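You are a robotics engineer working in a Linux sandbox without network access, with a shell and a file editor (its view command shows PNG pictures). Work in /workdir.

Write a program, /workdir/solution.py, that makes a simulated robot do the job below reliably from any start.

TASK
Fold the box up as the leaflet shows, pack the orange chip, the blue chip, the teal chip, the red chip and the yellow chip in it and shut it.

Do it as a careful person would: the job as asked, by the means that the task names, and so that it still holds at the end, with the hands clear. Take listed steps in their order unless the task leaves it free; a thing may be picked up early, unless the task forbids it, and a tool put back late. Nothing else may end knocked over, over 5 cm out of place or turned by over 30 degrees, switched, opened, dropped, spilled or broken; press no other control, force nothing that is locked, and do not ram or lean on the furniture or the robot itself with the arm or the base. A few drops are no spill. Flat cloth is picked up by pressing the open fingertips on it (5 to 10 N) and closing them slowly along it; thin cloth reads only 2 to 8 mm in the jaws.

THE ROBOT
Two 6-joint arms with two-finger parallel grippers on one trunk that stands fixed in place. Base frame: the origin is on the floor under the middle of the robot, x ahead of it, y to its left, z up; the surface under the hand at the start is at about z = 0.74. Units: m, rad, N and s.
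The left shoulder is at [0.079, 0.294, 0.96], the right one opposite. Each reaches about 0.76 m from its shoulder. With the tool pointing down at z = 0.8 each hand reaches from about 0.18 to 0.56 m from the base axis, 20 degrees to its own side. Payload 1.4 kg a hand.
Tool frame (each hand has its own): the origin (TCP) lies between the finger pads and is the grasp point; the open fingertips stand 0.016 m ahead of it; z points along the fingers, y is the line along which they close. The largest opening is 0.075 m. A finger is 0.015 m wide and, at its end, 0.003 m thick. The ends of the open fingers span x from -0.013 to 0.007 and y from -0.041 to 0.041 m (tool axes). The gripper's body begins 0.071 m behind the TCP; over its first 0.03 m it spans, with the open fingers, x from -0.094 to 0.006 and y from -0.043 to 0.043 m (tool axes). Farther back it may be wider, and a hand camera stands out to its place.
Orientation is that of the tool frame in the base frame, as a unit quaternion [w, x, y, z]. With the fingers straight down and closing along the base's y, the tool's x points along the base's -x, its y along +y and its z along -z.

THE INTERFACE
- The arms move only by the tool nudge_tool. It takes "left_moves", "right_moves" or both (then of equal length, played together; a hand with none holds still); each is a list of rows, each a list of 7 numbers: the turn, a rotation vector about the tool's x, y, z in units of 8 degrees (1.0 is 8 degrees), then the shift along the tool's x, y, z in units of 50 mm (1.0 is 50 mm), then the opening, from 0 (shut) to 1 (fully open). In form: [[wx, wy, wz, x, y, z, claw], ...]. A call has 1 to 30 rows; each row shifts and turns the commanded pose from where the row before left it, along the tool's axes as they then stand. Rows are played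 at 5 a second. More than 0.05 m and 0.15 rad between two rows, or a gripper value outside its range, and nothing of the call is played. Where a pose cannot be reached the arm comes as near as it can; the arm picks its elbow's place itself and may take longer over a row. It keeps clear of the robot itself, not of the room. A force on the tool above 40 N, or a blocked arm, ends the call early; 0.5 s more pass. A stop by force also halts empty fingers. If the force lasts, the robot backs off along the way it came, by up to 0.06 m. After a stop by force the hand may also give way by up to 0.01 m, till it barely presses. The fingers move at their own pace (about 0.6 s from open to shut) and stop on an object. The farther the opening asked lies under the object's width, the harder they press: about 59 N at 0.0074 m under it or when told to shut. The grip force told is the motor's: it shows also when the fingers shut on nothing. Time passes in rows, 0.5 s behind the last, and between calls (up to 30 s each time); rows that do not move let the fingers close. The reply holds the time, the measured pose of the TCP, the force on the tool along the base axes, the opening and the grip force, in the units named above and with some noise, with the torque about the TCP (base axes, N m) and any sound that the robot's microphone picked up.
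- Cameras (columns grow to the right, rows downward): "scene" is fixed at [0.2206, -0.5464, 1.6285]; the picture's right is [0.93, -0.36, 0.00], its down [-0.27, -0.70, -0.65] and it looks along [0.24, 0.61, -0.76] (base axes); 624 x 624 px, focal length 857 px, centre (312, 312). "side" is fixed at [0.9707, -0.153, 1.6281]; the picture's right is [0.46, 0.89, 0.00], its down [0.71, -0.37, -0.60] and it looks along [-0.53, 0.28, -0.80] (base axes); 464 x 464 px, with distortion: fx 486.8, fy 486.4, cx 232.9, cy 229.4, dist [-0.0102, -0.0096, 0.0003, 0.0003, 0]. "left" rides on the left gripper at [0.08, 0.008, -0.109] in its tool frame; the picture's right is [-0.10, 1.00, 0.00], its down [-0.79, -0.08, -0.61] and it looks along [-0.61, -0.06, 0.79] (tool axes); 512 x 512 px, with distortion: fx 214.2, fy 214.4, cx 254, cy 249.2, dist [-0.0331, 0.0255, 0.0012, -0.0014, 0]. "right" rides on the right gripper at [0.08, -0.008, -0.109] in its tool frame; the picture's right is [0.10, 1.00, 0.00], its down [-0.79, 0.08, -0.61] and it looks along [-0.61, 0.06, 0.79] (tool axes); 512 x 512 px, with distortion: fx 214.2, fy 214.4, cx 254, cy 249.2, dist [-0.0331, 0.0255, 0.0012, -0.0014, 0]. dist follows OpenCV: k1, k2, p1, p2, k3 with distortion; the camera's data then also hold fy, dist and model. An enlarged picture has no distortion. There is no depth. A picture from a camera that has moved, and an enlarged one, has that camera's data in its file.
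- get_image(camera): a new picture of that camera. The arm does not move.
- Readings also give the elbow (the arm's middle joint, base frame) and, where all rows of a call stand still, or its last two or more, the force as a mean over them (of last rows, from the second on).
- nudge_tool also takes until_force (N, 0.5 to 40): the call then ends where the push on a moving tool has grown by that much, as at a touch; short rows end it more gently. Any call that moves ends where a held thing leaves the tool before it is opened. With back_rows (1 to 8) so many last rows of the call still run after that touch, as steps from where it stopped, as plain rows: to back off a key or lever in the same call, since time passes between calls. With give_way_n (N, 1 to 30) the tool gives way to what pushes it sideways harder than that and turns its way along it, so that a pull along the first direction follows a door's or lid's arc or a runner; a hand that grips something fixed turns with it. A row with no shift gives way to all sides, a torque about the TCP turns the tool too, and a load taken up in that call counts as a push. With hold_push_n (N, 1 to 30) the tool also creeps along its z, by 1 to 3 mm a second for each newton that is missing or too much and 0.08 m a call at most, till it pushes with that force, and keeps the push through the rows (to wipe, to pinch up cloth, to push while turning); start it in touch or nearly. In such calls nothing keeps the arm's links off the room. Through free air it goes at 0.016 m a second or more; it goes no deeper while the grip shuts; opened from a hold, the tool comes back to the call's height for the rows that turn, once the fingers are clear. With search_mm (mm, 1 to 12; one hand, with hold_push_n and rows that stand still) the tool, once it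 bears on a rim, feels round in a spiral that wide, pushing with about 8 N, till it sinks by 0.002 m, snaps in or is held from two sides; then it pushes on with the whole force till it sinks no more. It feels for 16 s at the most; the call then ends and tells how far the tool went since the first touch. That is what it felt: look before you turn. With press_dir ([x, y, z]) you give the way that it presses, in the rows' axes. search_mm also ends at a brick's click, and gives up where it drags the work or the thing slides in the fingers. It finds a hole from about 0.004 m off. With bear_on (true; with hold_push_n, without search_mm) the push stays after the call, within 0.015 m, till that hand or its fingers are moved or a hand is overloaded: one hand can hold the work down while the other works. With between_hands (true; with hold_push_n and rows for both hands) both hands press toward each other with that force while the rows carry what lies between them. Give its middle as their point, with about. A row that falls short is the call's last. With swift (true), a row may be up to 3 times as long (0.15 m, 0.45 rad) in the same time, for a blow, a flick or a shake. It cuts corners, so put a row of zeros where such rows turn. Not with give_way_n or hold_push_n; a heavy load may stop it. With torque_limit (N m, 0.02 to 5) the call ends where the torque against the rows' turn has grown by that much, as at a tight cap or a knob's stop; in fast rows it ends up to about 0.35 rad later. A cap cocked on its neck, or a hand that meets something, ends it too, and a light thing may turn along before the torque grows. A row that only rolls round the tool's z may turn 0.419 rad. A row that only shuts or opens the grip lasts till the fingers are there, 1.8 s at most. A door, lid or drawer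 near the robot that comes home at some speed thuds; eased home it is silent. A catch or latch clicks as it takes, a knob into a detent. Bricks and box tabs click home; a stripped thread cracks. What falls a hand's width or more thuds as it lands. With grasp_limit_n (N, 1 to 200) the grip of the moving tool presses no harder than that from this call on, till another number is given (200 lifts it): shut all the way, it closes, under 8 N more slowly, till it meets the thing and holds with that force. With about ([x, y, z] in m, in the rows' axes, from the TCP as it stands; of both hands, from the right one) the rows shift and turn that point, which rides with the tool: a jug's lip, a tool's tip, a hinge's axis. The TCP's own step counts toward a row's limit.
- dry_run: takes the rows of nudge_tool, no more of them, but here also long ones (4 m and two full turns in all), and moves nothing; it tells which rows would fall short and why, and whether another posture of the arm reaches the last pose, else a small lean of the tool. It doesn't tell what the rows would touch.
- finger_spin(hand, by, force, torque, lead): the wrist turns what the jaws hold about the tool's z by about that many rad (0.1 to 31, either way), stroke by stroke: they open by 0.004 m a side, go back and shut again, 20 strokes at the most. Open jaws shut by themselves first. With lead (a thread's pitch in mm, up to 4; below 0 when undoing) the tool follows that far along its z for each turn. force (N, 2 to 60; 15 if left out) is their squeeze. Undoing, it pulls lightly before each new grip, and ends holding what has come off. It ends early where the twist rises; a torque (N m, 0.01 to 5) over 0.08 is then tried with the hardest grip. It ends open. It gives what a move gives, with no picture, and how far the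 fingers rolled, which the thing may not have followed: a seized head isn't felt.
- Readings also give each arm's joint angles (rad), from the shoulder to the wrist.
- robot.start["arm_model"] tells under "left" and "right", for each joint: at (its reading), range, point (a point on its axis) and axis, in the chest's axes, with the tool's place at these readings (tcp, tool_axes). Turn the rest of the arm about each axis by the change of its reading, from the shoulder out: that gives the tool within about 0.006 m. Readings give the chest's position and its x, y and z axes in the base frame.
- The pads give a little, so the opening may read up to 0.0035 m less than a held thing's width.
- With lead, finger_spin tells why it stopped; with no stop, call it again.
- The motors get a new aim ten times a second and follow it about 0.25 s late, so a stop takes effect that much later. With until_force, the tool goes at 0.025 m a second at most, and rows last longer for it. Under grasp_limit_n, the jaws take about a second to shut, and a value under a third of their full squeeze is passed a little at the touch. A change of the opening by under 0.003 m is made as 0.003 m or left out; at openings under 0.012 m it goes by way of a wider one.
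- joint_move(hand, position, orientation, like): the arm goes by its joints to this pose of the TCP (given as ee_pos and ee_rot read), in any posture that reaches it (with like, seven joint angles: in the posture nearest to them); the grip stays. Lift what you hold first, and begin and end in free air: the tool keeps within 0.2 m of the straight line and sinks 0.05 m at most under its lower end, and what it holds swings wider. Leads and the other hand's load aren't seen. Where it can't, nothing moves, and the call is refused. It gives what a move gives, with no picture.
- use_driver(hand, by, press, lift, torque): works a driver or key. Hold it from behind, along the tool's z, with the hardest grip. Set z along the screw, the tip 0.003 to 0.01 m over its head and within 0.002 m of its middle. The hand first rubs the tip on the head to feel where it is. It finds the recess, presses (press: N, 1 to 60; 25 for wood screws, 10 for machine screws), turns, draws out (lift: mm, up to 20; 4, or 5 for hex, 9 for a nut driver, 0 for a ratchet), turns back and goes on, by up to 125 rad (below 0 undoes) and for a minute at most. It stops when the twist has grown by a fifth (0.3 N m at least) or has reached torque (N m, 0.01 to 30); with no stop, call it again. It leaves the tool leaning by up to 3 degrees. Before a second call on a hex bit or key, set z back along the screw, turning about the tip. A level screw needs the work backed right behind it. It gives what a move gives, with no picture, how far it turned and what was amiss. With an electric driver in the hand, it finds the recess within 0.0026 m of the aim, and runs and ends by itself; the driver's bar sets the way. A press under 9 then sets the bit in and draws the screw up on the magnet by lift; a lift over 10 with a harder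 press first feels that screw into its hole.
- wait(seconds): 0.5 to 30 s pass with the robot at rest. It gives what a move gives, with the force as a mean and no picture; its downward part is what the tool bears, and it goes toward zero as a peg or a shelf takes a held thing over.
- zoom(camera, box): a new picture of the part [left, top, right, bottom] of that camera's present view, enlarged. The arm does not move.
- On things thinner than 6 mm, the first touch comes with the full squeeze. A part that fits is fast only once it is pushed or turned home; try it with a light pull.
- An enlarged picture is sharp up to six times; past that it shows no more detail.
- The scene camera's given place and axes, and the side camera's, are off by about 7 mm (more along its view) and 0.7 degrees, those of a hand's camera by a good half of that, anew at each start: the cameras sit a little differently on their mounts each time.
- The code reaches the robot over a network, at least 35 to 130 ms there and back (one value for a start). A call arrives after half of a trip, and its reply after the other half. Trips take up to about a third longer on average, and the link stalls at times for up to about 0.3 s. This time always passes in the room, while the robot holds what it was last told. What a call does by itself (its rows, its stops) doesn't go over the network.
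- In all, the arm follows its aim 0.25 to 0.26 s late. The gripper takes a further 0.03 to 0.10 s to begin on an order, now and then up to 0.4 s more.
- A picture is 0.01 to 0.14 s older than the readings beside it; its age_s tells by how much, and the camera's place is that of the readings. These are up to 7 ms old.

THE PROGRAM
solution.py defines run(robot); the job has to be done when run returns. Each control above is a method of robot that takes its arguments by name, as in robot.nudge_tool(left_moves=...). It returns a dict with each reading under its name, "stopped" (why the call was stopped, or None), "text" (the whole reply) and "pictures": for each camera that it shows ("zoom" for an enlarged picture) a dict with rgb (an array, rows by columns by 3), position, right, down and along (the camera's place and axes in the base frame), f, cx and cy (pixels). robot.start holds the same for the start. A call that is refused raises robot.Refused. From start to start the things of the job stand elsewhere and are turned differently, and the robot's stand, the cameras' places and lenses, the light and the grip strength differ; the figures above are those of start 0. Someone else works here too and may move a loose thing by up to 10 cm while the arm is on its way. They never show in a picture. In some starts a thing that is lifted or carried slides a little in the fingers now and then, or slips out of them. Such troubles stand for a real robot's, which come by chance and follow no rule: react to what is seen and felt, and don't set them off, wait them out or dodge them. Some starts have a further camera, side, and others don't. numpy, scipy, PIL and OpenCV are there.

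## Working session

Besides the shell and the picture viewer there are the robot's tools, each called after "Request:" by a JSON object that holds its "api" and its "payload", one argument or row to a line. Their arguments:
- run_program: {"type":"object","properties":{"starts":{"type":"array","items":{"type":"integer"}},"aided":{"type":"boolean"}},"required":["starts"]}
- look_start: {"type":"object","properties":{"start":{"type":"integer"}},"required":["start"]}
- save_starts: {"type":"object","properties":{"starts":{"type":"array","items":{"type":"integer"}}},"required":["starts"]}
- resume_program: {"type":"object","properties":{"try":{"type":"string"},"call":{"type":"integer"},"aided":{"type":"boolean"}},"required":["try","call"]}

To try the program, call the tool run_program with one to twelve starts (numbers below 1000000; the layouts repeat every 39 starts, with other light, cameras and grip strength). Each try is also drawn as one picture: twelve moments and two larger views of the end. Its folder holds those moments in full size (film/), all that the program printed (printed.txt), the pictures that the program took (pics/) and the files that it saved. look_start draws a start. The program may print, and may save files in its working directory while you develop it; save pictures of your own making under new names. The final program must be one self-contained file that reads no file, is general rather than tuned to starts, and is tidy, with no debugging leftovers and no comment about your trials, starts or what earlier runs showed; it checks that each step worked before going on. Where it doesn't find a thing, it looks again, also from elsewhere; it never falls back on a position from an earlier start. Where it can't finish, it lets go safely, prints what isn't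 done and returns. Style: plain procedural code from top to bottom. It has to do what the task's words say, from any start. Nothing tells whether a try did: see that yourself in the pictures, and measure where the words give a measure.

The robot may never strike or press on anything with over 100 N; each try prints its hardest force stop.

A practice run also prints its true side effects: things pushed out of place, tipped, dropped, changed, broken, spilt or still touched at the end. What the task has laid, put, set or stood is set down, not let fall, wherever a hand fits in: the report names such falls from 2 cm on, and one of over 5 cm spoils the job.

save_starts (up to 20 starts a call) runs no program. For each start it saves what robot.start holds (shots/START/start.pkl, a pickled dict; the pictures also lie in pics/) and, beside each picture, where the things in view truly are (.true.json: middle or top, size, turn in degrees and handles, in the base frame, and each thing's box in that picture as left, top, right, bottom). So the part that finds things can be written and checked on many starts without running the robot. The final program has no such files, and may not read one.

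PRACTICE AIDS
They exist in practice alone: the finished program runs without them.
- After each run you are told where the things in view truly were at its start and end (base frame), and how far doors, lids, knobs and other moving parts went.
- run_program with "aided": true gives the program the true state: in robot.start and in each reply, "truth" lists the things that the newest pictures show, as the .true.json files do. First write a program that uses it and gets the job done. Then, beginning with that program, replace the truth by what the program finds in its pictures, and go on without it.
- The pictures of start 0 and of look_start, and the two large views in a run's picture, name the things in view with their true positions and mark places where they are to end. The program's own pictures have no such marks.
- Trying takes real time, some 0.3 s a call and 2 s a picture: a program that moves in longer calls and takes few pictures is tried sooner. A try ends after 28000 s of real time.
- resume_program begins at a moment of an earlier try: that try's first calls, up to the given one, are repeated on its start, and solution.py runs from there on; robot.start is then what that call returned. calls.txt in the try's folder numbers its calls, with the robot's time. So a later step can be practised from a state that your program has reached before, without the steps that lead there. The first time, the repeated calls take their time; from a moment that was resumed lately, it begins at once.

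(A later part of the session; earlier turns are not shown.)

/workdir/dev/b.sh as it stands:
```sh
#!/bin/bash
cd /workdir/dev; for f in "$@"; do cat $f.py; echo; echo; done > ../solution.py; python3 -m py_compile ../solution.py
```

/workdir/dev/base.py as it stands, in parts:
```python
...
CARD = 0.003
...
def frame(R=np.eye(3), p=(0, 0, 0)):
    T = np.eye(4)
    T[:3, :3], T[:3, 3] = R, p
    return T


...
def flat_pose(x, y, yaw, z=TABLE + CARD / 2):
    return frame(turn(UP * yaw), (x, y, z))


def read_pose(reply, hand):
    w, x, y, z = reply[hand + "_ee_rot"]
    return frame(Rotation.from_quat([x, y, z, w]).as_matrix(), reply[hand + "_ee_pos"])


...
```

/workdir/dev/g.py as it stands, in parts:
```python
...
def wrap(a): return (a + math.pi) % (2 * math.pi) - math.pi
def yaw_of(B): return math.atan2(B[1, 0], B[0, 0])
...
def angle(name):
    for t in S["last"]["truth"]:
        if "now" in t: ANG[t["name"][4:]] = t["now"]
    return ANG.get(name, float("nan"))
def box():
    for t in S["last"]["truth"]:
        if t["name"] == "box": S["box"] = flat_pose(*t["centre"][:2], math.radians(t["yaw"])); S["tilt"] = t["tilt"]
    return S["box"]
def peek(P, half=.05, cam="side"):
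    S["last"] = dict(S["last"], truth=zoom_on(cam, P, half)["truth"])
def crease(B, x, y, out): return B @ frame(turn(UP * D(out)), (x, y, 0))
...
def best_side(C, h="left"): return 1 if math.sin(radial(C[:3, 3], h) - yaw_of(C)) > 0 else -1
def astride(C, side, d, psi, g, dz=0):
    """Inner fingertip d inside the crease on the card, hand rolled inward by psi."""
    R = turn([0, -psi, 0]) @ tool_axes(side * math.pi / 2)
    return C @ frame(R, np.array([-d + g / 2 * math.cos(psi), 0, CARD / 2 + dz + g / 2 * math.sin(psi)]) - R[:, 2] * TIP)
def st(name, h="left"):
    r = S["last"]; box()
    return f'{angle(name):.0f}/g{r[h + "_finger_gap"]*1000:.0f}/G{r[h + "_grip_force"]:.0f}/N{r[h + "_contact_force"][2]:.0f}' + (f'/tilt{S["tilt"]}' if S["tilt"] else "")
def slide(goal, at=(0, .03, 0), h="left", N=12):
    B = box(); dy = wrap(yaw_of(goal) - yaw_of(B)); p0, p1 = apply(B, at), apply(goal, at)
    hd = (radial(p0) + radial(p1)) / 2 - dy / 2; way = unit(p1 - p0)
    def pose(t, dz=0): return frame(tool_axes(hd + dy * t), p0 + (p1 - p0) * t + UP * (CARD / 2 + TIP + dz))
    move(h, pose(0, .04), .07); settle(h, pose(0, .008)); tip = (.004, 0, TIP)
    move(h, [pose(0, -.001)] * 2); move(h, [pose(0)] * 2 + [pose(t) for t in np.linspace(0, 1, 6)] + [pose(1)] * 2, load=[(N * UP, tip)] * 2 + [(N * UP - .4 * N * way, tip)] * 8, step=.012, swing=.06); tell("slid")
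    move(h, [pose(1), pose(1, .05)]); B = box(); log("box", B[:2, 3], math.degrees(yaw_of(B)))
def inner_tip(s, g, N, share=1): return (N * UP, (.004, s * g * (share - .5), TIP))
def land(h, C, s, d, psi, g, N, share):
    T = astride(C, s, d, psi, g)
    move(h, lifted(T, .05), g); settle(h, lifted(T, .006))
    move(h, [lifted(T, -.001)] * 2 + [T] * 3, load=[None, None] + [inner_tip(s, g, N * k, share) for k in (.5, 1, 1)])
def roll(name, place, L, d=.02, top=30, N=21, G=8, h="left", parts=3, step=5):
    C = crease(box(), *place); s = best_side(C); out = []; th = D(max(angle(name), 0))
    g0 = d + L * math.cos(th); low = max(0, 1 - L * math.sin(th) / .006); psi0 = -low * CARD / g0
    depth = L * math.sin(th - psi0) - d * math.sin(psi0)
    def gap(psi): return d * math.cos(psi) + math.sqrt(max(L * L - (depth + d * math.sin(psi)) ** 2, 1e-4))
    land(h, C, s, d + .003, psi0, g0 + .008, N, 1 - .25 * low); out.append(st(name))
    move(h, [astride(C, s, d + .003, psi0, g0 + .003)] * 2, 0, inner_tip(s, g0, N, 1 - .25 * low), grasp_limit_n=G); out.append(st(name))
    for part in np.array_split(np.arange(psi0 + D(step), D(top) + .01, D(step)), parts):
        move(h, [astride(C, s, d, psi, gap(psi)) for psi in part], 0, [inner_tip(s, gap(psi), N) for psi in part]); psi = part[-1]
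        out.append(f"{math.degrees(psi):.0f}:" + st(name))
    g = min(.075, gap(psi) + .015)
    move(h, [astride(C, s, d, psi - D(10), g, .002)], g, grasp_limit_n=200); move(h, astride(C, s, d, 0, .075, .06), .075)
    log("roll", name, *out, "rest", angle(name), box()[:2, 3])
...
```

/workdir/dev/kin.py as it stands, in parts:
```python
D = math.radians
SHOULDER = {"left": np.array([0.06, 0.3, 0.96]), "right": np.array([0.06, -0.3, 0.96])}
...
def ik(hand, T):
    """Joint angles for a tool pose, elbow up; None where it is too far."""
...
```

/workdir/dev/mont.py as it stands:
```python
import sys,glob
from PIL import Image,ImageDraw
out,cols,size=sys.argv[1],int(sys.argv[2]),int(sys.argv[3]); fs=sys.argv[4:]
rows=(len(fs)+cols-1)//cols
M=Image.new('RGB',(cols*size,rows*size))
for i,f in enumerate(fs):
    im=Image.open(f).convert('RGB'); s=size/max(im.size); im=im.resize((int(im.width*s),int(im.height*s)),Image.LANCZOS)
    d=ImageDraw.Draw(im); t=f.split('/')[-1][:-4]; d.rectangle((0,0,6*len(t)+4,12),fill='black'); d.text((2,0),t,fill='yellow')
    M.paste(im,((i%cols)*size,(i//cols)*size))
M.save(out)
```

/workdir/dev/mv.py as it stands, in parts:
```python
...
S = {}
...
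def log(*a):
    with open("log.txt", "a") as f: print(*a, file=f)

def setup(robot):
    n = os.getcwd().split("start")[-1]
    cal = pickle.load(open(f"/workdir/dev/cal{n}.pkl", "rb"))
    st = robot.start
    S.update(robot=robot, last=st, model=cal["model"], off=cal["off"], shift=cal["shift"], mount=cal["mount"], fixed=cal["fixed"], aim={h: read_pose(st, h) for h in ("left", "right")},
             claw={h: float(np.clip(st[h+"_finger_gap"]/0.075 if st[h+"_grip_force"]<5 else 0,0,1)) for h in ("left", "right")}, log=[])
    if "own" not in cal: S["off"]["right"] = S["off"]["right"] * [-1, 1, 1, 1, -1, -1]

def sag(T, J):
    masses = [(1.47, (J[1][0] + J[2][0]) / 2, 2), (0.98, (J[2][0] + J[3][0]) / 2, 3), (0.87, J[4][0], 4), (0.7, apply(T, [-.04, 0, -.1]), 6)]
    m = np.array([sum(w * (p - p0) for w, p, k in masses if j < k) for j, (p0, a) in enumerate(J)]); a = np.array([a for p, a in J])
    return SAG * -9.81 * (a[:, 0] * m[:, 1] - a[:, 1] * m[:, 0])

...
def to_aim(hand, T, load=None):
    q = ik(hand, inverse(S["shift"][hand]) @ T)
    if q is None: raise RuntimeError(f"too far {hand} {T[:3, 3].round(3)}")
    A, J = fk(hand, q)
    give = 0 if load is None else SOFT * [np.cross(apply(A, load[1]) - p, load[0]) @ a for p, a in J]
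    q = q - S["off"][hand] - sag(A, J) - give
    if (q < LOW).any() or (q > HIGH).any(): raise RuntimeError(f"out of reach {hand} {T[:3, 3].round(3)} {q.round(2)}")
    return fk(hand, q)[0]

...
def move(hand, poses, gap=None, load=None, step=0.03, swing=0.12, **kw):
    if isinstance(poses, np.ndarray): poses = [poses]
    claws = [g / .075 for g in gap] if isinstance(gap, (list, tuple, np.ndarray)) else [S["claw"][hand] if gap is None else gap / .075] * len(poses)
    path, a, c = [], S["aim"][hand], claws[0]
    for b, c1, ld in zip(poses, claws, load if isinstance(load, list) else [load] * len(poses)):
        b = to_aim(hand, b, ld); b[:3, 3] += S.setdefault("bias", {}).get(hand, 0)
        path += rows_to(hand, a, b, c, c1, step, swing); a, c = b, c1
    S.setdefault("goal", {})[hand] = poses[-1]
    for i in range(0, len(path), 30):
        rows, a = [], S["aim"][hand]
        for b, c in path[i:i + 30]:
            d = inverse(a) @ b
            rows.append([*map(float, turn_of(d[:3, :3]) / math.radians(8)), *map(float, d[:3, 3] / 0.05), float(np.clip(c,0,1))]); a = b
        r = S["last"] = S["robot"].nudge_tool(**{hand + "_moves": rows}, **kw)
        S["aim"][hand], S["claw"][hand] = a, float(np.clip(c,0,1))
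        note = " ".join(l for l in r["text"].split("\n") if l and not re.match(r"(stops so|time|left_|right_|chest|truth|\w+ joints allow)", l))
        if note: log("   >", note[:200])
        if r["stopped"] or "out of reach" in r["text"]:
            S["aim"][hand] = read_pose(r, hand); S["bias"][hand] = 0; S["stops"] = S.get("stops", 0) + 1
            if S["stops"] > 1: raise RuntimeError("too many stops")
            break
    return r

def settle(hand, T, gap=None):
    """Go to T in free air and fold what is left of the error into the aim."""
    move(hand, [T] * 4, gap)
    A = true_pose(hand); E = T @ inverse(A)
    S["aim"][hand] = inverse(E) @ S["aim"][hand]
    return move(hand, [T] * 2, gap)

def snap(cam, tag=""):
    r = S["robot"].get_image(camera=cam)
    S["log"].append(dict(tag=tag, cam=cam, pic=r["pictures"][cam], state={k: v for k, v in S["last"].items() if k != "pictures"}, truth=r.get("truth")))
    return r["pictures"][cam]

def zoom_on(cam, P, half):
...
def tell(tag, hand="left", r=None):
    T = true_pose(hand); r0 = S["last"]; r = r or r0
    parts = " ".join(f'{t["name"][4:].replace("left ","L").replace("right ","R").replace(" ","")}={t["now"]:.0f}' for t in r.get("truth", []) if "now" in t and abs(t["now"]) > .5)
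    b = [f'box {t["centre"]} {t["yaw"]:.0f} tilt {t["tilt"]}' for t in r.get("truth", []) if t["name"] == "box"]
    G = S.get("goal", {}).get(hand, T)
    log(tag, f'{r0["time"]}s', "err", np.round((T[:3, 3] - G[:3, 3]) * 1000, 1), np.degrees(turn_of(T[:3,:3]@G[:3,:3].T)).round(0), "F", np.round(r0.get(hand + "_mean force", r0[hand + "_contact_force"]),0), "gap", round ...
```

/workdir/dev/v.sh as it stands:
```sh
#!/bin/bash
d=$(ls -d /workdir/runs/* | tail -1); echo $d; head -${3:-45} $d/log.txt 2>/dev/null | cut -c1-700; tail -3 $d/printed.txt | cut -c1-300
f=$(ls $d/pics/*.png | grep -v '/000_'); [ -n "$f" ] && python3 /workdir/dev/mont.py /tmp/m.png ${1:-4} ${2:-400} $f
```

```bash
cd /workdir/dev; python3 - <<'EOF'
s=open('g.py').read()
a=s.index('def roll(')
s=s[:a]+'''def roll(name, place, L, d, top, th, N=21, G=8, end=None, hold=0, h="left", G2=13):
    C = crease(box(), *place); s = best_side(C); out = []; th = D(max(th, 0))
    g0 = d + L * math.cos(th); low = max(0, 1 - L * math.sin(th) / .006); psi0 = -low * CARD / g0
    depth = L * math.sin(th - psi0) - d * math.sin(psi0)
    def gap(psi): return d * math.cos(psi) + math.sqrt(max(L * L - (depth + d * math.sin(psi)) ** 2, (.5 * L) ** 2))
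    land(h, C, s, d + .001, psi0, min(g0 + .012, .075), N, 1 - .25 * low); out.append(st(name))
    move(h, [astride(C, s, d + .001, psi0, g0 + .001)] * 2, 0, inner_tip(s, g0, N, 1 - .25 * low), grasp_limit_n=G); out.append(st(name))
    part = np.linspace(psi0, D(top), math.ceil(top / 5) + 1)[1:]; psi = part[-1]
    move(h, [astride(C, s, d, psi, gap(psi)) for psi in part], 0, [inner_tip(s, gap(psi), N) for psi in part]); out.append(f"{top}:" + st(name))
    g = S["last"][h + "_finger_gap"]
    if end:
        gs = np.linspace(g, min(g, end), 7)[1:]
        move(h, [astride(C, s, d, psi, g) for g in gs], gs, [inner_tip(s, g, N) for g in gs], grasp_limit_n=G2); out.append(st(name)); g = S["last"][h + "_finger_gap"]
    if hold: S["last"] = S["robot"].wait(seconds=hold); out.append("held " + st(name))
    gs = np.linspace(g, .075, 5)[1:]
    move(h, [astride(C, s, d, psi, g) for g in gs], gs, [inner_tip(s, g, N * k) for g, k in zip(gs, (.8, .6, .4, .2))], grasp_limit_n=200)
    move(h, [astride(C, s, d, psi / 2, .075, .012), astride(C, s, d, 0, .075, .04), astride(C, s, d, 0, .075, .07)], .075)
    log("roll", name, *out, "rest", angle(name), box()[:2, 3])
def curl(name, place, L, **kw):
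    peek(crease(box(), *place)[:3, 3])
    for k in range(6):
        th = angle(name)
        if th < 4: roll(name, place, L, .012, 27, th)
        elif th < 25: roll(name, place, L, .018, 35, th)
        else: roll(name, place, L, .025, 36, th, end=.010, hold=15, **kw); return
def place_box(x, y, yaw=0, at=(0, .03, 0)):
    for k in range(3):
        B = box(); dp = np.array([x, y]) - B[:2, 3]; da = wrap(D(yaw) - yaw_of(B))
        if np.linalg.norm(dp) < .012 and abs(da) < D(4): return
        slide(flat_pose(*(B[:2, 3] + 1.15 * dp), yaw_of(B) + 1.1 * da), at)
'''
open('g.py','w').write(s)
EOF
cat > e4.py <<'EOF'
def run(robot):
    setup(robot); box()
    place_box(.40, .25); curl("left side", (-.0965, 0, 180), .045)
    place_box(.345, .25); curl("right side", (.0965, 0, 0), .045, G2=20)
    peek(box()[:3, 3], .15); peek(box()[:3, 3], .15, "scene")
EOF
./b.sh base kin mv g e4
```

```text
(no output)
```

Request:
{"api": "run_program", "payload": {
  "starts": [12],
  "aided": true
}}

```text
start 12: the program crashed; ended at 63 s after 40 calls; force stops 2, the hardest at 40 N; side effects: sample box is still touched; picture: runs/031_start12/film.png
truly, at the start (base frame, m): box middle [0.392, 0.09, 0.741], turned 3.0 degrees; orange chip middle [0.257, -0.189, 0.757], turned -89.0 degrees; box inside top [0.392, 0.092, 0.743], turned 3.0 degrees; blue chip middle [0.297, -0.281, 0.757], turned -94.0 degrees; teal chip middle [0.345, -0.193, 0.757], turned -92.0 degrees; red chip middle [0.385, -0.284, 0.757], turned -88.0 degrees; yellow chip middle [0.433, -0.196, 0.757], turned -95.0 degrees; chip board middle [0.343, -0.238, 0.744], turned -92.0 degrees; box left front ear middle [0.278, -0.011, 0.741], turned to -0.0 degrees (shut 90.0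, open 0.0); box left side middle [0.273, 0.083, 0.741], turned to 0.0 degrees (shut 90.0, open 0.0); box front wall middle [0.397, -0.002, 0.741], turned to -0.0 degrees (shut 90.0, open 0.0); box wall top middle [0.398, -0.028, 0.741], turned to -0.0 degrees (shut 90.0, open 0.0); box inner wall middle [0.4, -0.053, 0.741], turned to 0.0 degrees (shut 90.0, open 0.0); box left back ear middle [0.268, 0.174, 0.741], turned to 0.0 degrees (shut 90.0, open 0.0); yellow cloth middle [0.461, -0.409, 0.757], its own corners [[0.449, -0.427, 0.754], [0.337, -0.405, 0.749], [0.501, -0.349, 0.741], [0.576, -0.455, 0.741]], 28% lying open; box back wall middle [0.386, 0.182, 0.741], turned to -0.0 degrees (shut 90.0, open 0.0)
truly, at the end (base frame, m): box middle [0.393, 0.247, 0.741], turned 3.0 degrees; orange chip middle [0.257, -0.189, 0.757], turned -89.0 degrees; box inside top [0.393, 0.249, 0.743], turned 3.0 degrees; blue chip middle [0.297, -0.281, 0.757], turned -94.0 degrees; teal chip middle [0.345, -0.193, 0.757], turned -92.0 degrees; red chip middle [0.385, -0.284, 0.757], turned -88.0 degrees; yellow chip middle [0.433, -0.196, 0.757], turned -95.0 degrees; box left side middle [0.274, 0.241, 0.742], turned to 0.4 degrees (shut 90.0, open 0.0); box left back ear middle [0.27, 0.332, 0.742], turned to 0.4 degrees (shut 90.0, open 0.0); box left front ear middle [0.279, 0.147, 0.742], turned to -0.0 degrees (shut 90.0, open 0.0); box back wall middle [0.388, 0.339, 0.742], turned to 0.1 degrees (shut 90.0, open 0.0); box front wall middle [0.398, 0.155, 0.742], turned to 0.1 degrees (shut 90.0, open 0.0); box wall top middle [0.399, 0.129, 0.742], turned to 0.0 degrees (shut 90.0, open 0.0); box left lid wing middle [0.275, 0.422, 0.742], turned to 0.3 degrees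 (shut 90.0, open 0.0); box inner wall middle [0.4, 0.104, 0.742], turned to 0.0 degrees (shut 90.0, open 0.0); chip board middle [0.343, -0.238, 0.744], turned -92.0 degrees
truly, parts that move: box left front ear turns from 90 (shut) to 0 (open) degrees: -0 at the start, -0 to -0 on the way, -0 at the end; box left side turns from 90 (shut) to 0 (open) degrees: 0 at the start, 0 to 0.4 on the way, 0.4 at the end; box front wall turns from 90 (shut) to 0 (open) degrees: -0 at the start, -0.1 to 0.1 on the way, 0.1 at the end; box wall top turns from 90 (shut) to 0 (open) degrees: -0 at the start, -0 to 0.1 on the way, 0 at the end; box inner wall turns from 90 (shut) to 0 (open) degrees: 0 at the start, 0 to 0 on the way, 0 at the end; box left back ear turns from 90 (shut) to 0 (open) degrees: 0 at the start, 0 to 0.4 on the way, 0.4 at the end; box back wall turns from 90 (shut) to 0 (open) degrees: -0 at the start, -0 to 0.1 on the way, 0.1 at the end; box right side turns from 90 (shut) to 0 (open) degrees: 0 at the start, 0 to 0.3 on the way, 0.3 at the end
Traceback (most recent call last):
  File "solution.py", line 343, in run
    place_box(.40, .25); curl("left side", (-.0965, 0, 180), .045)
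                         ~~~~^^^^^^^^^^^^^^^^^^^^^^^^^^^^^^^^^^^^^
  File "solution.py", line 331, in curl
    if th < 4: roll(name, place, L, .012, 27, th)
               ~~~~^^^^^^^^^^^^^^^^^^^^^^^^^^^^^^
  File "solution.py", line 315, in roll
    move(h, [astride(C, s, d + .001, psi0, g0 + .001)] * 2, 0, inner_tip(s, g0, N, 1 - .25 * low), grasp_limit_n=G); out.append(st(name))
    ~~~~^^^^^^^^^^^^^^^^^^^^^^^^^^^^^^^^^^^^^^^^^^^^^^^^^^^^^^^^^^^^^^^^^^^^^^^^^^^^^^^^^^^^^^^^^^^^^^^^^^^^^^^^^^^
  File "solution.py", line 231, in move
    if S["stops"] > 1: raise RuntimeError("too many stops")
                       ^^^^^^^^^^^^^^^^^^^^^^^^^^^^^^^^^^^^
RuntimeError: too many stops
```

```bash
cd /workdir/dev; ./v.sh 4 400
```

```text
/workdir/runs/031_start12
slid 10.8s err [-0.3  0.7 -2.5] [0. 0. 1.] F [-0. -6. 13.] gap 69.5 0.0   box [0.404, 0.253, 0.742] 5 tilt 0
box [0.404 0.253] 5.0
slid 20.1s err [ 1.1 -0.9 -2.6] [ 0. -0.  2.] F [ 3.  6. 17.] gap 69.3 0.1   box [0.403, 0.252, 0.741] 5 tilt 0
box [0.403 0.252] 5.0
slid 28.6s err [ 0.1 -1.3 -3. ] [0. 0. 4.] F [ 2.  5. 17.] gap 69.9 0.0   box [0.401, 0.249, 0.741] 4 tilt 0
box [0.401 0.249] 4.0
   > stopped in row 2 (left hand): the force on the tool passed its limit at 40 N (the readings are from after the stop); the commanded pose is now the measured one
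roll left side 0/g70/G0/N26 0/g67/G2/N9 27:0/g34/G0/N19 rest 0.4 [0.397 0.248]
roll left side 0/g68/G0/N25 0/g55/G8/N25 27:0/g31/G0/N14 rest 0.4 [0.394 0.247]
   > stopped in row 2 (left hand): the force on the tool passed its limit at 40 N (the readings are from after the stop); the commanded pose is now the measured one
    if S["stops"] > 1: raise RuntimeError("too many stops")
                       ^^^^^^^^^^^^^^^^^^^^^^^^^^^^^^^^^^^^
RuntimeError: too many stops
```

```bash
cd /workdir/dev
cat > e4.py <<'EOF'
def trial(name, place, L, N, G, share, d=.012, h="left"):
    C = crease(box(), *place); s = best_side(C); g0 = d + L; psi0 = -CARD / g0
    land(h, C, s, d + .001, psi0, g0 + .010, N, share); n0 = S["last"][h + "_contact_force"][2]
    r = move(h, [astride(C, s, d + .001, psi0, g0 + x) for x in (.009, .007, .005, .003)], [g0 + x for x in (.007, .003, -.002, -.010)], inner_tip(s, g0, N, share), grasp_limit_n=G); g1 = r[h + "_finger_gap"] - g0
    part = [psi0 + D(2), psi0 + D(5), psi0 + D(8)]
    r = move(h, [astride(C, s, d, psi, g0) for psi in part], 0, inner_tip(s, g0, N)); a = angle(name)
    move(h, [astride(C, s, d, 0, g0, .001), astride(C, s, d, 0, g0, .01)], g0 + .01, grasp_limit_n=200); S["stops"] = 0
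    return f'{a:.0f}(N{n0:.0f} g{g1*1000:.0f}>{(r[h + "_finger_gap"] - g0)*1000:.0f})'
def run(robot):
    setup(robot); box()
    for name, place, L, at in (("left side", (-.0965, 0, 180), .045, (.44, .25)), ("right side", (.0965, 0, 0), .045, (.345, .25))):
        slide(flat_pose(*at, yaw_of(box()))); peek(crease(box(), *place)[:3, 3])
        for share in (.45, .6, .75):
            for N, G in ((19, 5), (19, 8), (15, 6)):
                log(name, share, N, G, *[trial(name, place, L, N, G, share) for k in range(3)])
EOF
./b.sh base kin mv g e4
```

```text
(no output)
```

Request:
{"api": "run_program", "payload": {
  "starts": [12],
  "aided": true
}}

```text
start 12: the program crashed; ended at 454 s after 173 calls; force stops 5, the hardest at 40 N; side effects: sample box is still touched; picture: runs/032_start12/film.png
truly, at the start (base frame, m): box middle [0.392, 0.09, 0.741], turned 3.0 degrees; orange chip middle [0.257, -0.189, 0.757], turned -89.0 degrees; box inside top [0.392, 0.092, 0.743], turned 3.0 degrees; blue chip middle [0.297, -0.281, 0.757], turned -94.0 degrees; teal chip middle [0.345, -0.193, 0.757], turned -92.0 degrees; red chip middle [0.385, -0.284, 0.757], turned -88.0 degrees; yellow chip middle [0.433, -0.196, 0.757], turned -95.0 degrees; chip board middle [0.343, -0.238, 0.744], turned -92.0 degrees; box left front ear middle [0.278, -0.011, 0.741], turned to -0.0 degrees (shut 90.0, open 0.0); box left side middle [0.273, 0.083, 0.741], turned to 0.0 degrees (shut 90.0, open 0.0); box front wall middle [0.397, -0.002, 0.741], turned to -0.0 degrees (shut 90.0, open 0.0); box wall top middle [0.398, -0.028, 0.741], turned to -0.0 degrees (shut 90.0, open 0.0); box inner wall middle [0.4, -0.053, 0.741], turned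 to 0.0 degrees (shut 90.0, open 0.0); box left back ear middle [0.268, 0.174, 0.741], turned to 0.0 degrees (shut 90.0, open 0.0); yellow cloth middle [0.461, -0.409, 0.757], its own corners [[0.449, -0.427, 0.754], [0.337, -0.405, 0.749], [0.501, -0.349, 0.741], [0.576, -0.455, 0.741]], 28% lying open; box back wall middle [0.386, 0.182, 0.741], turned to -0.0 degrees (shut 90.0, open 0.0)
truly, at the end (base frame, m): box middle [0.347, 0.212, 0.741], turned 2.0 degrees; orange chip middle [0.257, -0.189, 0.757], turned -89.0 degrees; box inside top [0.347, 0.214, 0.743], turned 2.0 degrees; blue chip middle [0.297, -0.281, 0.757], turned -94.0 degrees; teal chip middle [0.345, -0.193, 0.757], turned -92.0 degrees; red chip middle [0.385, -0.284, 0.757], turned -88.0 degrees; yellow chip middle [0.433, -0.196, 0.757], turned -95.0 degrees; box left side middle [0.228, 0.207, 0.742], turned to 0.4 degrees (shut 90.0, open 0.0); box left back ear middle [0.224, 0.298, 0.742], turned to 0.2 degrees (shut 90.0, open 0.0); box left front ear middle [0.232, 0.113, 0.742], turned to 0.0 degrees (shut 90.0, open 0.0); box back wall middle [0.343, 0.304, 0.742], turned to 0.0 degrees (shut 90.0, open 0.0); box front wall middle [0.351, 0.121, 0.742], turned to 0.2 degrees (shut 90.0, open 0.0); box wall top middle [0.352, 0.095, 0.742], turned to -0.0 degrees (shut 90.0, open 0.0); box left lid wing middle [0.23, 0.389, 0.742], turned to 0.2 degrees (shut 90.0, open 0.0); box inner wall middle [0.353, 0.07, 0.742], turned to -0.0 degrees (shut 90.0, open 0.0); chip board middle [0.343, -0.238, 0.744], turned -92.0 degrees
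truly, parts that move: box left front ear turns from 90 (shut) to 0 (open) degrees: -0 at the start, -0 to -0 on the way, 0 at the end; box left side turns from 90 (shut) to 0 (open) degrees: 0 at the start, 0 to 10.2 on the way, 0.4 at the end; box front wall turns from 90 (shut) to 0 (open) degrees: -0 at the start, -0 to 0.2 on the way, 0.2 at the end; box wall top turns from 90 (shut) to 0 (open) degrees: -0 at the start, -0 to -0 on the way, -0 at the end; box inner wall turns from 90 (shut) to 0 (open) degrees: 0 at the start, 0 to 0 on the way, -0 at the end; box left back ear turns from 90 (shut) to 0 (open) degrees: 0 at the start, 0 to 0.2 on the way, 0.2 at the end; box back wall turns from 90 (shut) to 0 (open) degrees: -0 at the start, -0 to 0.2 on the way, 0 at the end; box right side turns from 90 (shut) to 0 (open) degrees: 0 at the start, 0 to 0.2 on the way, 0.2 at the end
Traceback (most recent call last):
  File "solution.py", line 355, in run
    log(name, share, N, G, *[trial(name, place, L, N, G, share) for k in range(3)])
                             ~~~~~^^^^^^^^^^^^^^^^^^^^^^^^^^^^^
  File "solution.py", line 344, in trial
    r = move(h, [astride(C, s, d + .001, psi0, g0 + x) for x in (.009, .007, .005, .003)], [g0 + x for x in (.007, .003, -.002, -.010)], inner_tip(s, g0, N, share), grasp_limit_n=G); g1 = r[h + "_finger_gap"] - g0
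  File "solution.py", line 231, in move
    if S["stops"] > 1: raise RuntimeError("too many stops")
                       ^^^^^^^^^^^^^^^^^^^^^^^^^^^^^^^^^^^^
RuntimeError: too many stops
```

```bash
cd /workdir/dev; ./v.sh 4 400
```

```text
/workdir/runs/032_start12
slid 10.8s err [ 0.9  0.6 -3. ] [ 1. -0.  0.] F [-4. -5. 13.] gap 69.5 0.0   box [0.433, 0.219, 0.741] 7 tilt 0
box [0.433 0.22 ] 7.0
left side 0.45 19 5 0(N21 g4>-14) 0(N22 g4>-10) 0(N28 g4>-11)
   > stopped in row 2 (left hand): the force on the tool passed its limit at 40 N (the readings are from after the stop); the commanded pose is now the measured one
   > stopped in row 2 (left hand): the force on the tool passed its limit at 40 N (the readings are from after the stop); the commanded pose is now the measured one
left side 0.45 19 8 9(N20 g-7>-7) 1(N26 g4>-27) 1(N28 g5>-13)
left side 0.45 15 6 10(N23 g-5>-6) 9(N20 g-5>-5) 10(N18 g-5>-5)
left side 0.6 19 5 0(N24 g7>-11) 0(N24 g2>-22) 0(N25 g5>-11)
   > stopped in row 4 (left hand): the force on the tool passed its limit at 40 N (the readings are from after the stop); the commanded pose is now the measured one
left side 0.6 19 8 10(N21 g-4>-5) 10(N25 g-6>-10) 10(N27 g-6>-9)
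left side 0.6 15 6 8(N21 g-2>-6) 10(N18 g-4>-5) 10(N19 g-6>-6)
   > stopped in row 4 (left hand): the force on the tool passed its limit at 40 N (the readings are from after the stop); the commanded pose is now the measured one
   > stopped in row 2 (left hand): the force on the tool passed its limit at 40 N (the readings are from after the stop); the commanded pose is now the measured one
left side 0.75 19 5 8(N23 g-2>-7) 10(N23 g-3>-5) 0(N25 g7>-11)
   > left hand out of reach, approached as far as the arm can: row 4 (row 4: the arm would meet the robot's body; short by 0.006 m and 0.035 rad)
   > left hand out of reach, approached as far as the arm can: row 1 (row 1: the arm would meet the robot's body; short by 0.01 m and 0.052 rad)
    if S["stops"] > 1: raise RuntimeError("too many stops")
                       ^^^^^^^^^^^^^^^^^^^^^^^^^^^^^^^^^^^^
RuntimeError: too many stops
```

```bash
cd /workdir/dev; python3 - <<'EOF'
s=open('g.py').read()
a=s.index('def roll('); b=s.index('def curl(')
s=s[:a]+'''def roll(name, place, L, d, top, th, N=15, G=7, end=None, hold=0, h="left", G2=12, side=None, depth=None):
    C = crease(box(), *place); s = side or best_side(C); out = []; th = D(max(th, 0))
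    g0 = d + L * math.cos(th); low = max(0, 1 - L * math.sin(th) / .006); psi0 = -low * CARD / g0
    g = min(g0 + .010, .075); share = 1 - .35 * low
    land(h, C, s, d, psi0, g, N, share); out.append(st(name))
    for k in range(3):
        r = move(h, [astride(C, s, d, psi0, g)], 0, inner_tip(s, g0, N, share), grasp_limit_n=8); out.append(st(name))
        if r[h + "_grip_force"] > 3: break
    g1 = r[h + "_finger_gap"]; d1 = g1 - L * math.cos(th); C = C @ frame(p=((g - g1) / 2 - d + d1, 0, 0)); d = d1
    depth = L * math.sin(th - psi0) - d * math.sin(psi0)
    def gap(psi): return d * math.cos(psi) + math.sqrt(max(L * L - (depth + d * math.sin(psi)) ** 2, (.5 * L) ** 2))
    part = np.linspace(psi0, D(top), math.ceil(top / 5) + 1)[1:]; psi = part[-1]
    move(h, [astride(C, s, d, psi, gap(psi)) for psi in part], 0, [inner_tip(s, gap(psi), N) for psi in part], grasp_limit_n=G); out.append(f"{top}:" + st(name))
    g = S["last"][h + "_finger_gap"]
    if end:
        gs = np.linspace(g, min(g, end), 7)[1:]
        move(h, [astride(C, s, d, psi, g) for g in gs], gs, [inner_tip(s, g, N) for g in gs], grasp_limit_n=G2); out.append(st(name)); g = S["last"][h + "_finger_gap"]
    if hold: S["last"] = S["robot"].wait(seconds=hold); out.append("held " + st(name))
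    gs = np.linspace(g, .075, 5)[1:]
    move(h, [astride(C, s, d, psi, g) for g in gs], gs, [inner_tip(s, g, N * k) for g, k in zip(gs, (.8, .6, .4, .2))], grasp_limit_n=200)
    move(h, [astride(C, s, d, psi / 2, .075, .012), astride(C, s, d, 0, .075, .04), astride(C, s, d, 0, .075, .07)], .075)
    log("roll", name, *out, "rest", angle(name), box()[:2, 3].round(3))
'''+s[b:]
s=s.replace("if np.linalg.norm(dp) < .012 and abs(da) < D(4): return","if np.linalg.norm(dp) < .015: return").replace("yaw_of(B) + 1.1 * da","yaw_of(B)")
s=s.replace('; tell("slid")','')
open('g.py','w').write(s)
EOF
cat > e4.py <<'EOF'
def run(robot):
    setup(robot); box()
    place_box(.43, .25); curl("left side", (-.0965, 0, 180), .045)
    place_box(.345, .25); curl("right side", (.0965, 0, 0), .045, G2=20)
    peek(box()[:3, 3], .15); peek(box()[:3, 3], .15, "scene")
EOF
./b.sh base kin mv g e4
```

```text
(no output)
```

Request:
{"api": "run_program", "payload": {
  "starts": [12],
  "aided": true
}}

```text
start 12: the program ran to its end; ended at 180 s after 103 calls; force stops 1, the hardest at 40 N; side effects: none; picture: runs/033_start12/film.png
truly, at the start (base frame, m): box middle [0.392, 0.09, 0.741], turned 3.0 degrees; orange chip middle [0.257, -0.189, 0.757], turned -89.0 degrees; box inside top [0.392, 0.092, 0.743], turned 3.0 degrees; blue chip middle [0.297, -0.281, 0.757], turned -94.0 degrees; teal chip middle [0.345, -0.193, 0.757], turned -92.0 degrees; red chip middle [0.385, -0.284, 0.757], turned -88.0 degrees; yellow chip middle [0.433, -0.196, 0.757], turned -95.0 degrees; chip board middle [0.343, -0.238, 0.744], turned -92.0 degrees; box left front ear middle [0.278, -0.011, 0.741], turned to -0.0 degrees (shut 90.0, open 0.0); box left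 side middle [0.273, 0.083, 0.741], turned to 0.0 degrees (shut 90.0, open 0.0); box front wall middle [0.397, -0.002, 0.741], turned to -0.0 degrees (shut 90.0, open 0.0); box wall top middle [0.398, -0.028, 0.741], turned to -0.0 degrees (shut 90.0, open 0.0); box inner wall middle [0.4, -0.053, 0.741], turned to 0.0 degrees (shut 90.0, open 0.0); box left back ear middle [0.268, 0.174, 0.741], turned to 0.0 degrees (shut 90.0, open 0.0); yellow cloth middle [0.461, -0.409, 0.757], its own corners [[0.449, -0.427, 0.754], [0.337, -0.405, 0.749], [0.501, -0.349, 0.741], [0.576, -0.455, 0.741]], 28% lying open; box back wall middle [0.386, 0.182, 0.741], turned to -0.0 degrees (shut 90.0, open 0.0)
truly, at the end (base frame, m): box middle [0.343, 0.246, 0.741], turned 6.0 degrees; orange chip middle [0.257, -0.189, 0.757], turned -89.0 degrees; box inside top [0.342, 0.248, 0.743], turned 6.0 degrees; blue chip middle [0.297, -0.281, 0.757], turned -94.0 degrees; teal chip middle [0.345, -0.193, 0.757], turned -92.0 degrees; red chip middle [0.385, -0.284, 0.757], turned -88.0 degrees; yellow chip middle [0.433, -0.196, 0.757], turned -95.0 degrees; box right side middle [0.456, 0.258, 0.756], turned to 40.6 degrees (shut 90.0, open 0.0); box right back ear middle [0.446, 0.348, 0.756], turned to 0.4 degrees (shut 90.0, open 0.0); box right front ear middle [0.465, 0.164, 0.756], turned to 0.2 degrees (shut 90.0, open 0.0); box back wall middle [0.333, 0.337, 0.741], turned to 0.0 degrees (shut 90.0, open 0.0); box front wall middle [0.352, 0.155, 0.742], turned to 0.2 degrees (shut 90.0, open 0.0); box wall top middle [0.355, 0.129, 0.742], turned to -0.1 degrees (shut 90.0, open 0.0); box right lid wing middle [0.432, 0.437, 0.742], turned to 0.2 degrees (shut 90.0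, open 0.0); box inner wall middle [0.357, 0.104, 0.742], turned to -0.0 degrees (shut 90.0, open 0.0); chip board middle [0.343, -0.238, 0.744], turned -92.0 degrees
truly, parts that move: box left front ear turns from 90 (shut) to 0 (open) degrees: -0 at the start, -0 to -0 on the way, 0 at the end; box left side turns from 90 (shut) to 0 (open) degrees: 0 at the start, 0 to 55.9 on the way, 26.3 at the end; box front wall turns from 90 (shut) to 0 (open) degrees: -0 at the start, -0 to 0.4 on the way, 0.2 at the end; box wall top turns from 90 (shut) to 0 (open) degrees: -0 at the start, -0.1 to -0 on the way, -0.1 at the end; box inner wall turns from 90 (shut) to 0 (open) degrees: 0 at the start, 0 to 0 on the way, -0 at the end; box left back ear turns from 90 (shut) to 0 (open) degrees: 0 at the start, 0 to 0.3 on the way, 0.3 at the end; box back wall turns from 90 (shut) to 0 (open) degrees: -0 at the start, -0 to 0.1 on the way, 0 at the end; box right side turns from 90 (shut) to 0 (open) degrees: 0 at the start, 0 to 85.8 on the way, 40.6 at the end
```

```bash
cd /workdir/dev; ./v.sh 4 400
```

```text
/workdir/runs/033_start12
box [0.431 0.242] 9.0
roll left side 0/g67/G0/N20 0/g62/G6/N21 27:0/g29/G0/N7 rest 0.3 [0.425 0.24 ]
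roll left side 0/g67/G0/N19 0/g60/G4/N20 27:0/g26/G0/N6 rest 0.3 [0.418 0.238]
roll left side 0/g67/G0/N19 0/g54/G4/N22 27:0/g31/G0/N10 rest 0.4 [0.41  0.235]
roll left side 0/g67/G0/N18 0/g50/G3/N18 27:33/g46/G5/N10 rest 10.4 [0.404 0.235]
roll left side 10/g74/G0/N20 10/g59/G0/N16 11/g55/G11/N16 35:46/g44/G3/N14 rest 20.6 [0.408 0.235]
roll left side 21/g69/G0/N20 21/g54/G10/N16 35:56/g40/G2/N13 rest 26.3 [0.412 0.235]
box [0.362 0.247] 7.0
box [0.361 0.247] 7.0
box [0.359 0.248] 7.0
roll right side 0/g67/G0/N19 1/g57/G13/N18 27:10/g34/G0/N15 rest 9.9 [0.361 0.247]
roll right side 10/g72/G0/N20 11/g63/G6/N18 35:60/g52/G5/N22 rest 25.9 [0.362 0.247]
   > stopped in row 2 (left hand): the force on the tool passed its limit at 40 N (the readings are from after the stop); the commanded pose is now the measured one
roll right side 26/g75/G0/N20 26/g71/G10/N18 36:86/g51/G4/N25 66/g37/G17/N19 held 66/g37/G17/N19 rest 40.6 [0.343 0.246]
```

```bash
cd /workdir/dev; python3 - <<'EOF'
s=open('g.py').read()
a=s.index('def roll('); b=s.index('def place_box(')
s=s[:a]+'''def roll(name, place, L, top, th, G=8, end=None, hold=0, h="left", side=None, dmax=.03):
    C = crease(box(), *place); s = side or best_side(C); out = []; th = D(max(th, 0)); span = L * math.cos(th)
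    N = float(np.interp(np.linalg.norm((C[:3, 3] - SHOULDER[h])[:2]), (.25, .35), (16, 21)))
    low = max(0, 1 - L * math.sin(th) / .005); d = min(.069 - span, .018 if low else dmax)
    g = d + span + .006; psi0 = -low * CARD / g; share = 1 - .35 * low
    land(h, C, s, d, psi0, g, N, share); out.append(st(name))
    slip = .002 + .004 * low; gs = [g - .003, g - .006, g - .006 - slip]
    r = move(h, [astride(C, s, dd, psi0, x) for dd, x in zip((d, d, d - slip), gs)], gs, inner_tip(s, g, N, share)); out.append(st(name))
    d -= slip; depth = L * math.sin(th - psi0) - d * math.sin(psi0)
    def gap(psi): return d * math.cos(psi) + math.sqrt(max(L * L - (depth + d * math.sin(psi)) ** 2, (.55 * L) ** 2))
    part = np.r_[psi0, psi0 + D(2), np.arange(psi0 + D(5), D(top) - .03, D(5)), D(top)]; psi = part[-1]
    move(h, [astride(C, s, d, psi, gap(psi)) for psi in part], 0, [inner_tip(s, g, N, share)] + [inner_tip(s, gap(psi), N) for psi in part[1:]], grasp_limit_n=G); out.append(f"{top}:" + st(name))
    g = S["last"][h + "_finger_gap"]
    if end:
        for k in range(8):
            g0 = g; move(h, [astride(C, s, d, psi, max(g - .004, end))] * 2, end, inner_tip(s, g, N), grasp_limit_n=10); g = S["last"][h + "_finger_gap"]; out.append(st(name))
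            if g0 - g < .001: break
        if hold and g < .025: S["last"] = S["robot"].wait(seconds=hold); out.append("held " + st(name))
    gs = np.linspace(g, .075, 5)[1:]
    move(h, [astride(C, s, d, psi, g) for g in gs], gs, [inner_tip(s, g, N * k) for g, k in zip(gs, (.8, .6, .4, .2))], grasp_limit_n=200)
    move(h, [astride(C, s, d, psi / 2, .075, .012), astride(C, s, d, 0, .075, .04), astride(C, s, d, 0, .075, .07)], .075)
    log("roll", name, *out, "rest", angle(name), box()[:2, 3].round(3)); S["stops"] = 0
def curl(name, place, L, want=75, **kw):
    peek(crease(box(), *place)[:3, 3])
    for k in range(5):
        th = angle(name)
        if th < 4: roll(name, place, L, 27, th)
        elif th < 22: roll(name, place, L, 35, th)
        elif th < want: roll(name, place, L, 36, th, end=.008, hold=15, **kw)
'''+s[b:]
s=s.replace("if np.linalg.norm(dp) < .015: return","if np.linalg.norm(dp) < .025: return")
open('g.py','w').write(s)
EOF
cat > e4.py <<'EOF'
def run(robot):
    setup(robot); box()
    place_box(.44, .25); curl("left side", (-.0965, 0, 180), .045)
    place_box(.345, .25); curl("right side", (.0965, 0, 0), .045)
    peek(box()[:3, 3], .15); peek(box()[:3, 3], .15, "scene")
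EOF
./b.sh base kin mv g e4
```

```text
(no output)
```

Request:
{"api": "run_program", "payload": {
  "starts": [12],
  "aided": true
}}

```text
start 12: the program crashed; ended at 140 s after 57 calls; force stops 2, the hardest at 40 N; side effects: sample box is still touched; sample box right side is still touched; picture: runs/034_start12/film.png
truly, at the start (base frame, m): box middle [0.392, 0.09, 0.741], turned 3.0 degrees; orange chip middle [0.257, -0.189, 0.757], turned -89.0 degrees; box inside top [0.392, 0.092, 0.743], turned 3.0 degrees; blue chip middle [0.297, -0.281, 0.757], turned -94.0 degrees; teal chip middle [0.345, -0.193, 0.757], turned -92.0 degrees; red chip middle [0.385, -0.284, 0.757], turned -88.0 degrees; yellow chip middle [0.433, -0.196, 0.757], turned -95.0 degrees; chip board middle [0.343, -0.238, 0.744], turned -92.0 degrees; box left front ear middle [0.278, -0.011, 0.741], turned to -0.0 degrees (shut 90.0, open 0.0); box left side middle [0.273, 0.083, 0.741], turned to 0.0 degrees (shut 90.0, open 0.0); box front wall middle [0.397, -0.002, 0.741], turned to -0.0 degrees (shut 90.0, open 0.0); box wall top middle [0.398, -0.028, 0.741], turned to -0.0 degrees (shut 90.0, open 0.0); box inner wall middle [0.4, -0.053, 0.741], turned to 0.0 degrees (shut 90.0, open 0.0); box left back ear middle [0.268, 0.174, 0.741], turned to 0.0 degrees (shut 90.0, open 0.0); yellow cloth middle [0.461, -0.409, 0.757], its own corners [[0.449, -0.427, 0.754], [0.337, -0.405, 0.749], [0.501, -0.349, 0.741], [0.576, -0.455, 0.741]], 28% lying open; box back wall middle [0.386, 0.182, 0.741], turned to -0.0 degrees (shut 90.0, open 0.0)
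truly, at the end (base frame, m): box middle [0.363, 0.247, 0.741], turned 9.0 degrees; orange chip middle [0.257, -0.189, 0.757], turned -89.0 degrees; box inside top [0.363, 0.248, 0.743], turned 9.0 degrees; blue chip middle [0.297, -0.281, 0.757], turned -94.0 degrees; teal chip middle [0.345, -0.193, 0.757], turned -92.0 degrees; red chip middle [0.385, -0.284, 0.757], turned -88.0 degrees; yellow chip middle [0.433, -0.196, 0.757], turned -95.0 degrees; box right side middle [0.481, 0.266, 0.742], turned to 1.5 degrees (shut 90.0, open 0.0); box right back ear middle [0.466, 0.356, 0.742], turned to 0.5 degrees (shut 90.0, open 0.0); box right front ear middle [0.496, 0.173, 0.742], turned to 0.8 degrees (shut 90.0, open 0.0); box back wall middle [0.348, 0.337, 0.742], turned to 0.3 degrees (shut 90.0, open 0.0); box front wall middle [0.378, 0.156, 0.742], turned to 0.9 degrees (shut 90.0, open 0.0); box wall top middle [0.382, 0.131, 0.742], turned to 0.0 degrees (shut 90.0, open 0.0); box right lid wing middle [0.442, 0.443, 0.742], turned to 0.2 degrees (shut 90.0, open 0.0); box inner wall middle [0.386, 0.105, 0.743], turned to -0.0 degrees (shut 90.0, open 0.0); box lid middle [0.335, 0.423, 0.742], turned to -0.3 degrees (shut 90.0, open 0.0)
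truly, parts that move: box left front ear turns from 90 (shut) to 0 (open) degrees: -0 at the start, -0.7 to -0 on the way, -0.7 at the end; box left side turns from 90 (shut) to 0 (open) degrees: 0 at the start, 0 to 134.5 on the way, 79.3 at the end; box front wall turns from 90 (shut) to 0 (open) degrees: -0 at the start, -0 to 0.9 on the way, 0.9 at the end; box wall top turns from 90 (shut) to 0 (open) degrees: -0 at the start, -0 to -0 on the way, 0 at the end; box inner wall turns from 90 (shut) to 0 (open) degrees: 0 at the start, 0 to 0 on the way, -0 at the end; box left back ear turns from 90 (shut) to 0 (open) degrees: 0 at the start, -0.7 to 0.3 on the way, -0.7 at the end; box back wall turns from 90 (shut) to 0 (open) degrees: -0 at the start, -0 to 0.3 on the way, 0.3 at the end; box right side turns from 90 (shut) to 0 (open) degrees: 0 at the start, 0 to 1.5 on the way, 1.5 at the end
Traceback (most recent call last):
  File "solution.py", line 348, in run
    place_box(.345, .25); curl("right side", (.0965, 0, 0), .045)
                          ~~~~^^^^^^^^^^^^^^^^^^^^^^^^^^^^^^^^^^^
  File "solution.py", line 335, in curl
    if th < 4: roll(name, place, L, 27, th)
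               ~~~~^^^^^^^^^^^^^^^^^^^^^^^^
  File "solution.py", line 316, in roll
    r = move(h, [astride(C, s, dd, psi0, x) for dd, x in zip((d, d, d - slip), gs)], gs, inner_tip(s, g, N, share)); out.append(st(name))
  File "solution.py", line 231, in move
    if S["stops"] > 1: raise RuntimeError("too many stops")
                       ^^^^^^^^^^^^^^^^^^^^^^^^^^^^^^^^^^^^
RuntimeError: too many stops
```

```bash
cd /workdir/dev; ./v.sh 4 400
```

```text
/workdir/runs/034_start12
box [0.44  0.235] 9.0
roll left side 0/g70/G0/N20 0/g59/G7/N21 27:13/g40/G0/N15 rest 12.8 [0.436 0.233]
roll left side 13/g75/G0/N22 13/g66/G0/N22 35:61/g51/G4/N15 rest 26.7 [0.44  0.234]
roll left side 27/g74/G0/N23 27/g66/G0/N23 36:84/g45/G4/N16 121/g9/G0/N7 123/g8/G0/N12 held 123/g8/G0/N13 rest 73.0 [0.448 0.236]
roll left side 73/g49/G0/N23 73/g41/G0/N24 36:133/g15/G3/N14 134/g9/G4/N14 134/g9/G5/N14 held 134/g9/G5/N14 rest 79.9 [0.448 0.236]
   > stopped in row 18 (left hand): the force on the tool passed its limit at 40 N (the readings are from after the stop); the commanded pose is now the measured one
box [0.363 0.247] 9.0
   > stopped in row 3 (left hand): the force on the tool passed its limit at 40 N (the readings are from after the stop); the commanded pose is now the measured one
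    if S["stops"] > 1: raise RuntimeError("too many stops")
                       ^^^^^^^^^^^^^^^^^^^^^^^^^^^^^^^^^^^^
RuntimeError: too many stops
```

```bash
cd /workdir/dev; python3 - <<'EOF'
s=open('mv.py').read()
s=s.replace('''    q = q - S["off"][hand] - sag(A, J) - give
''','''    q = q - S["off"][hand] - sag(A, J) - give + S["trim"][hand]
''')
s=s.replace('''b[:3, 3] += S.setdefault("bias", {}).get(hand, 0)''','pass').replace('''S["bias"][hand] = 0; ''','''tell("stop", hand); ''')
a=s.index('def settle('); b=s.index('def snap(')
s=s[:a]+'''def settle(hand, T, gap=None):
    """Go to T in free air and trim away what the joints' friction leaves of the error."""
    S["trim"][hand] = np.zeros(6); r = move(hand, [T] * 2, gap)
    S["trim"][hand] = e = ik(hand, S["aim"][hand]) - ik(hand, read_pose(r, hand))
    if S.get("verbose"): log("trim", np.degrees(e).round(2))
    return move(hand, T, gap)

def sync(hand):
    r = S["last"]; q = r[hand + "_ee_rot"]
    S["robot"].joint_move(hand=hand, position=r[hand + "_ee_pos"], orientation=q, like=r[hand + "_joint angles"])

'''+s[b:]
s=s.replace('''    if "own" not in cal''','''    S["trim"] = {h: np.zeros(6) for h in S["aim"]}
    if st["time"] > 0:
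        for h in S["aim"]: sync(h)
    if "own" not in cal''')
open('mv.py','w').write(s)
EOF
sed -i 's/setup(robot); box()$/setup(robot); box(); S["verbose"] = 1/' e4.py; ./b.sh base kin mv g e4
```

```text
(no output)
```

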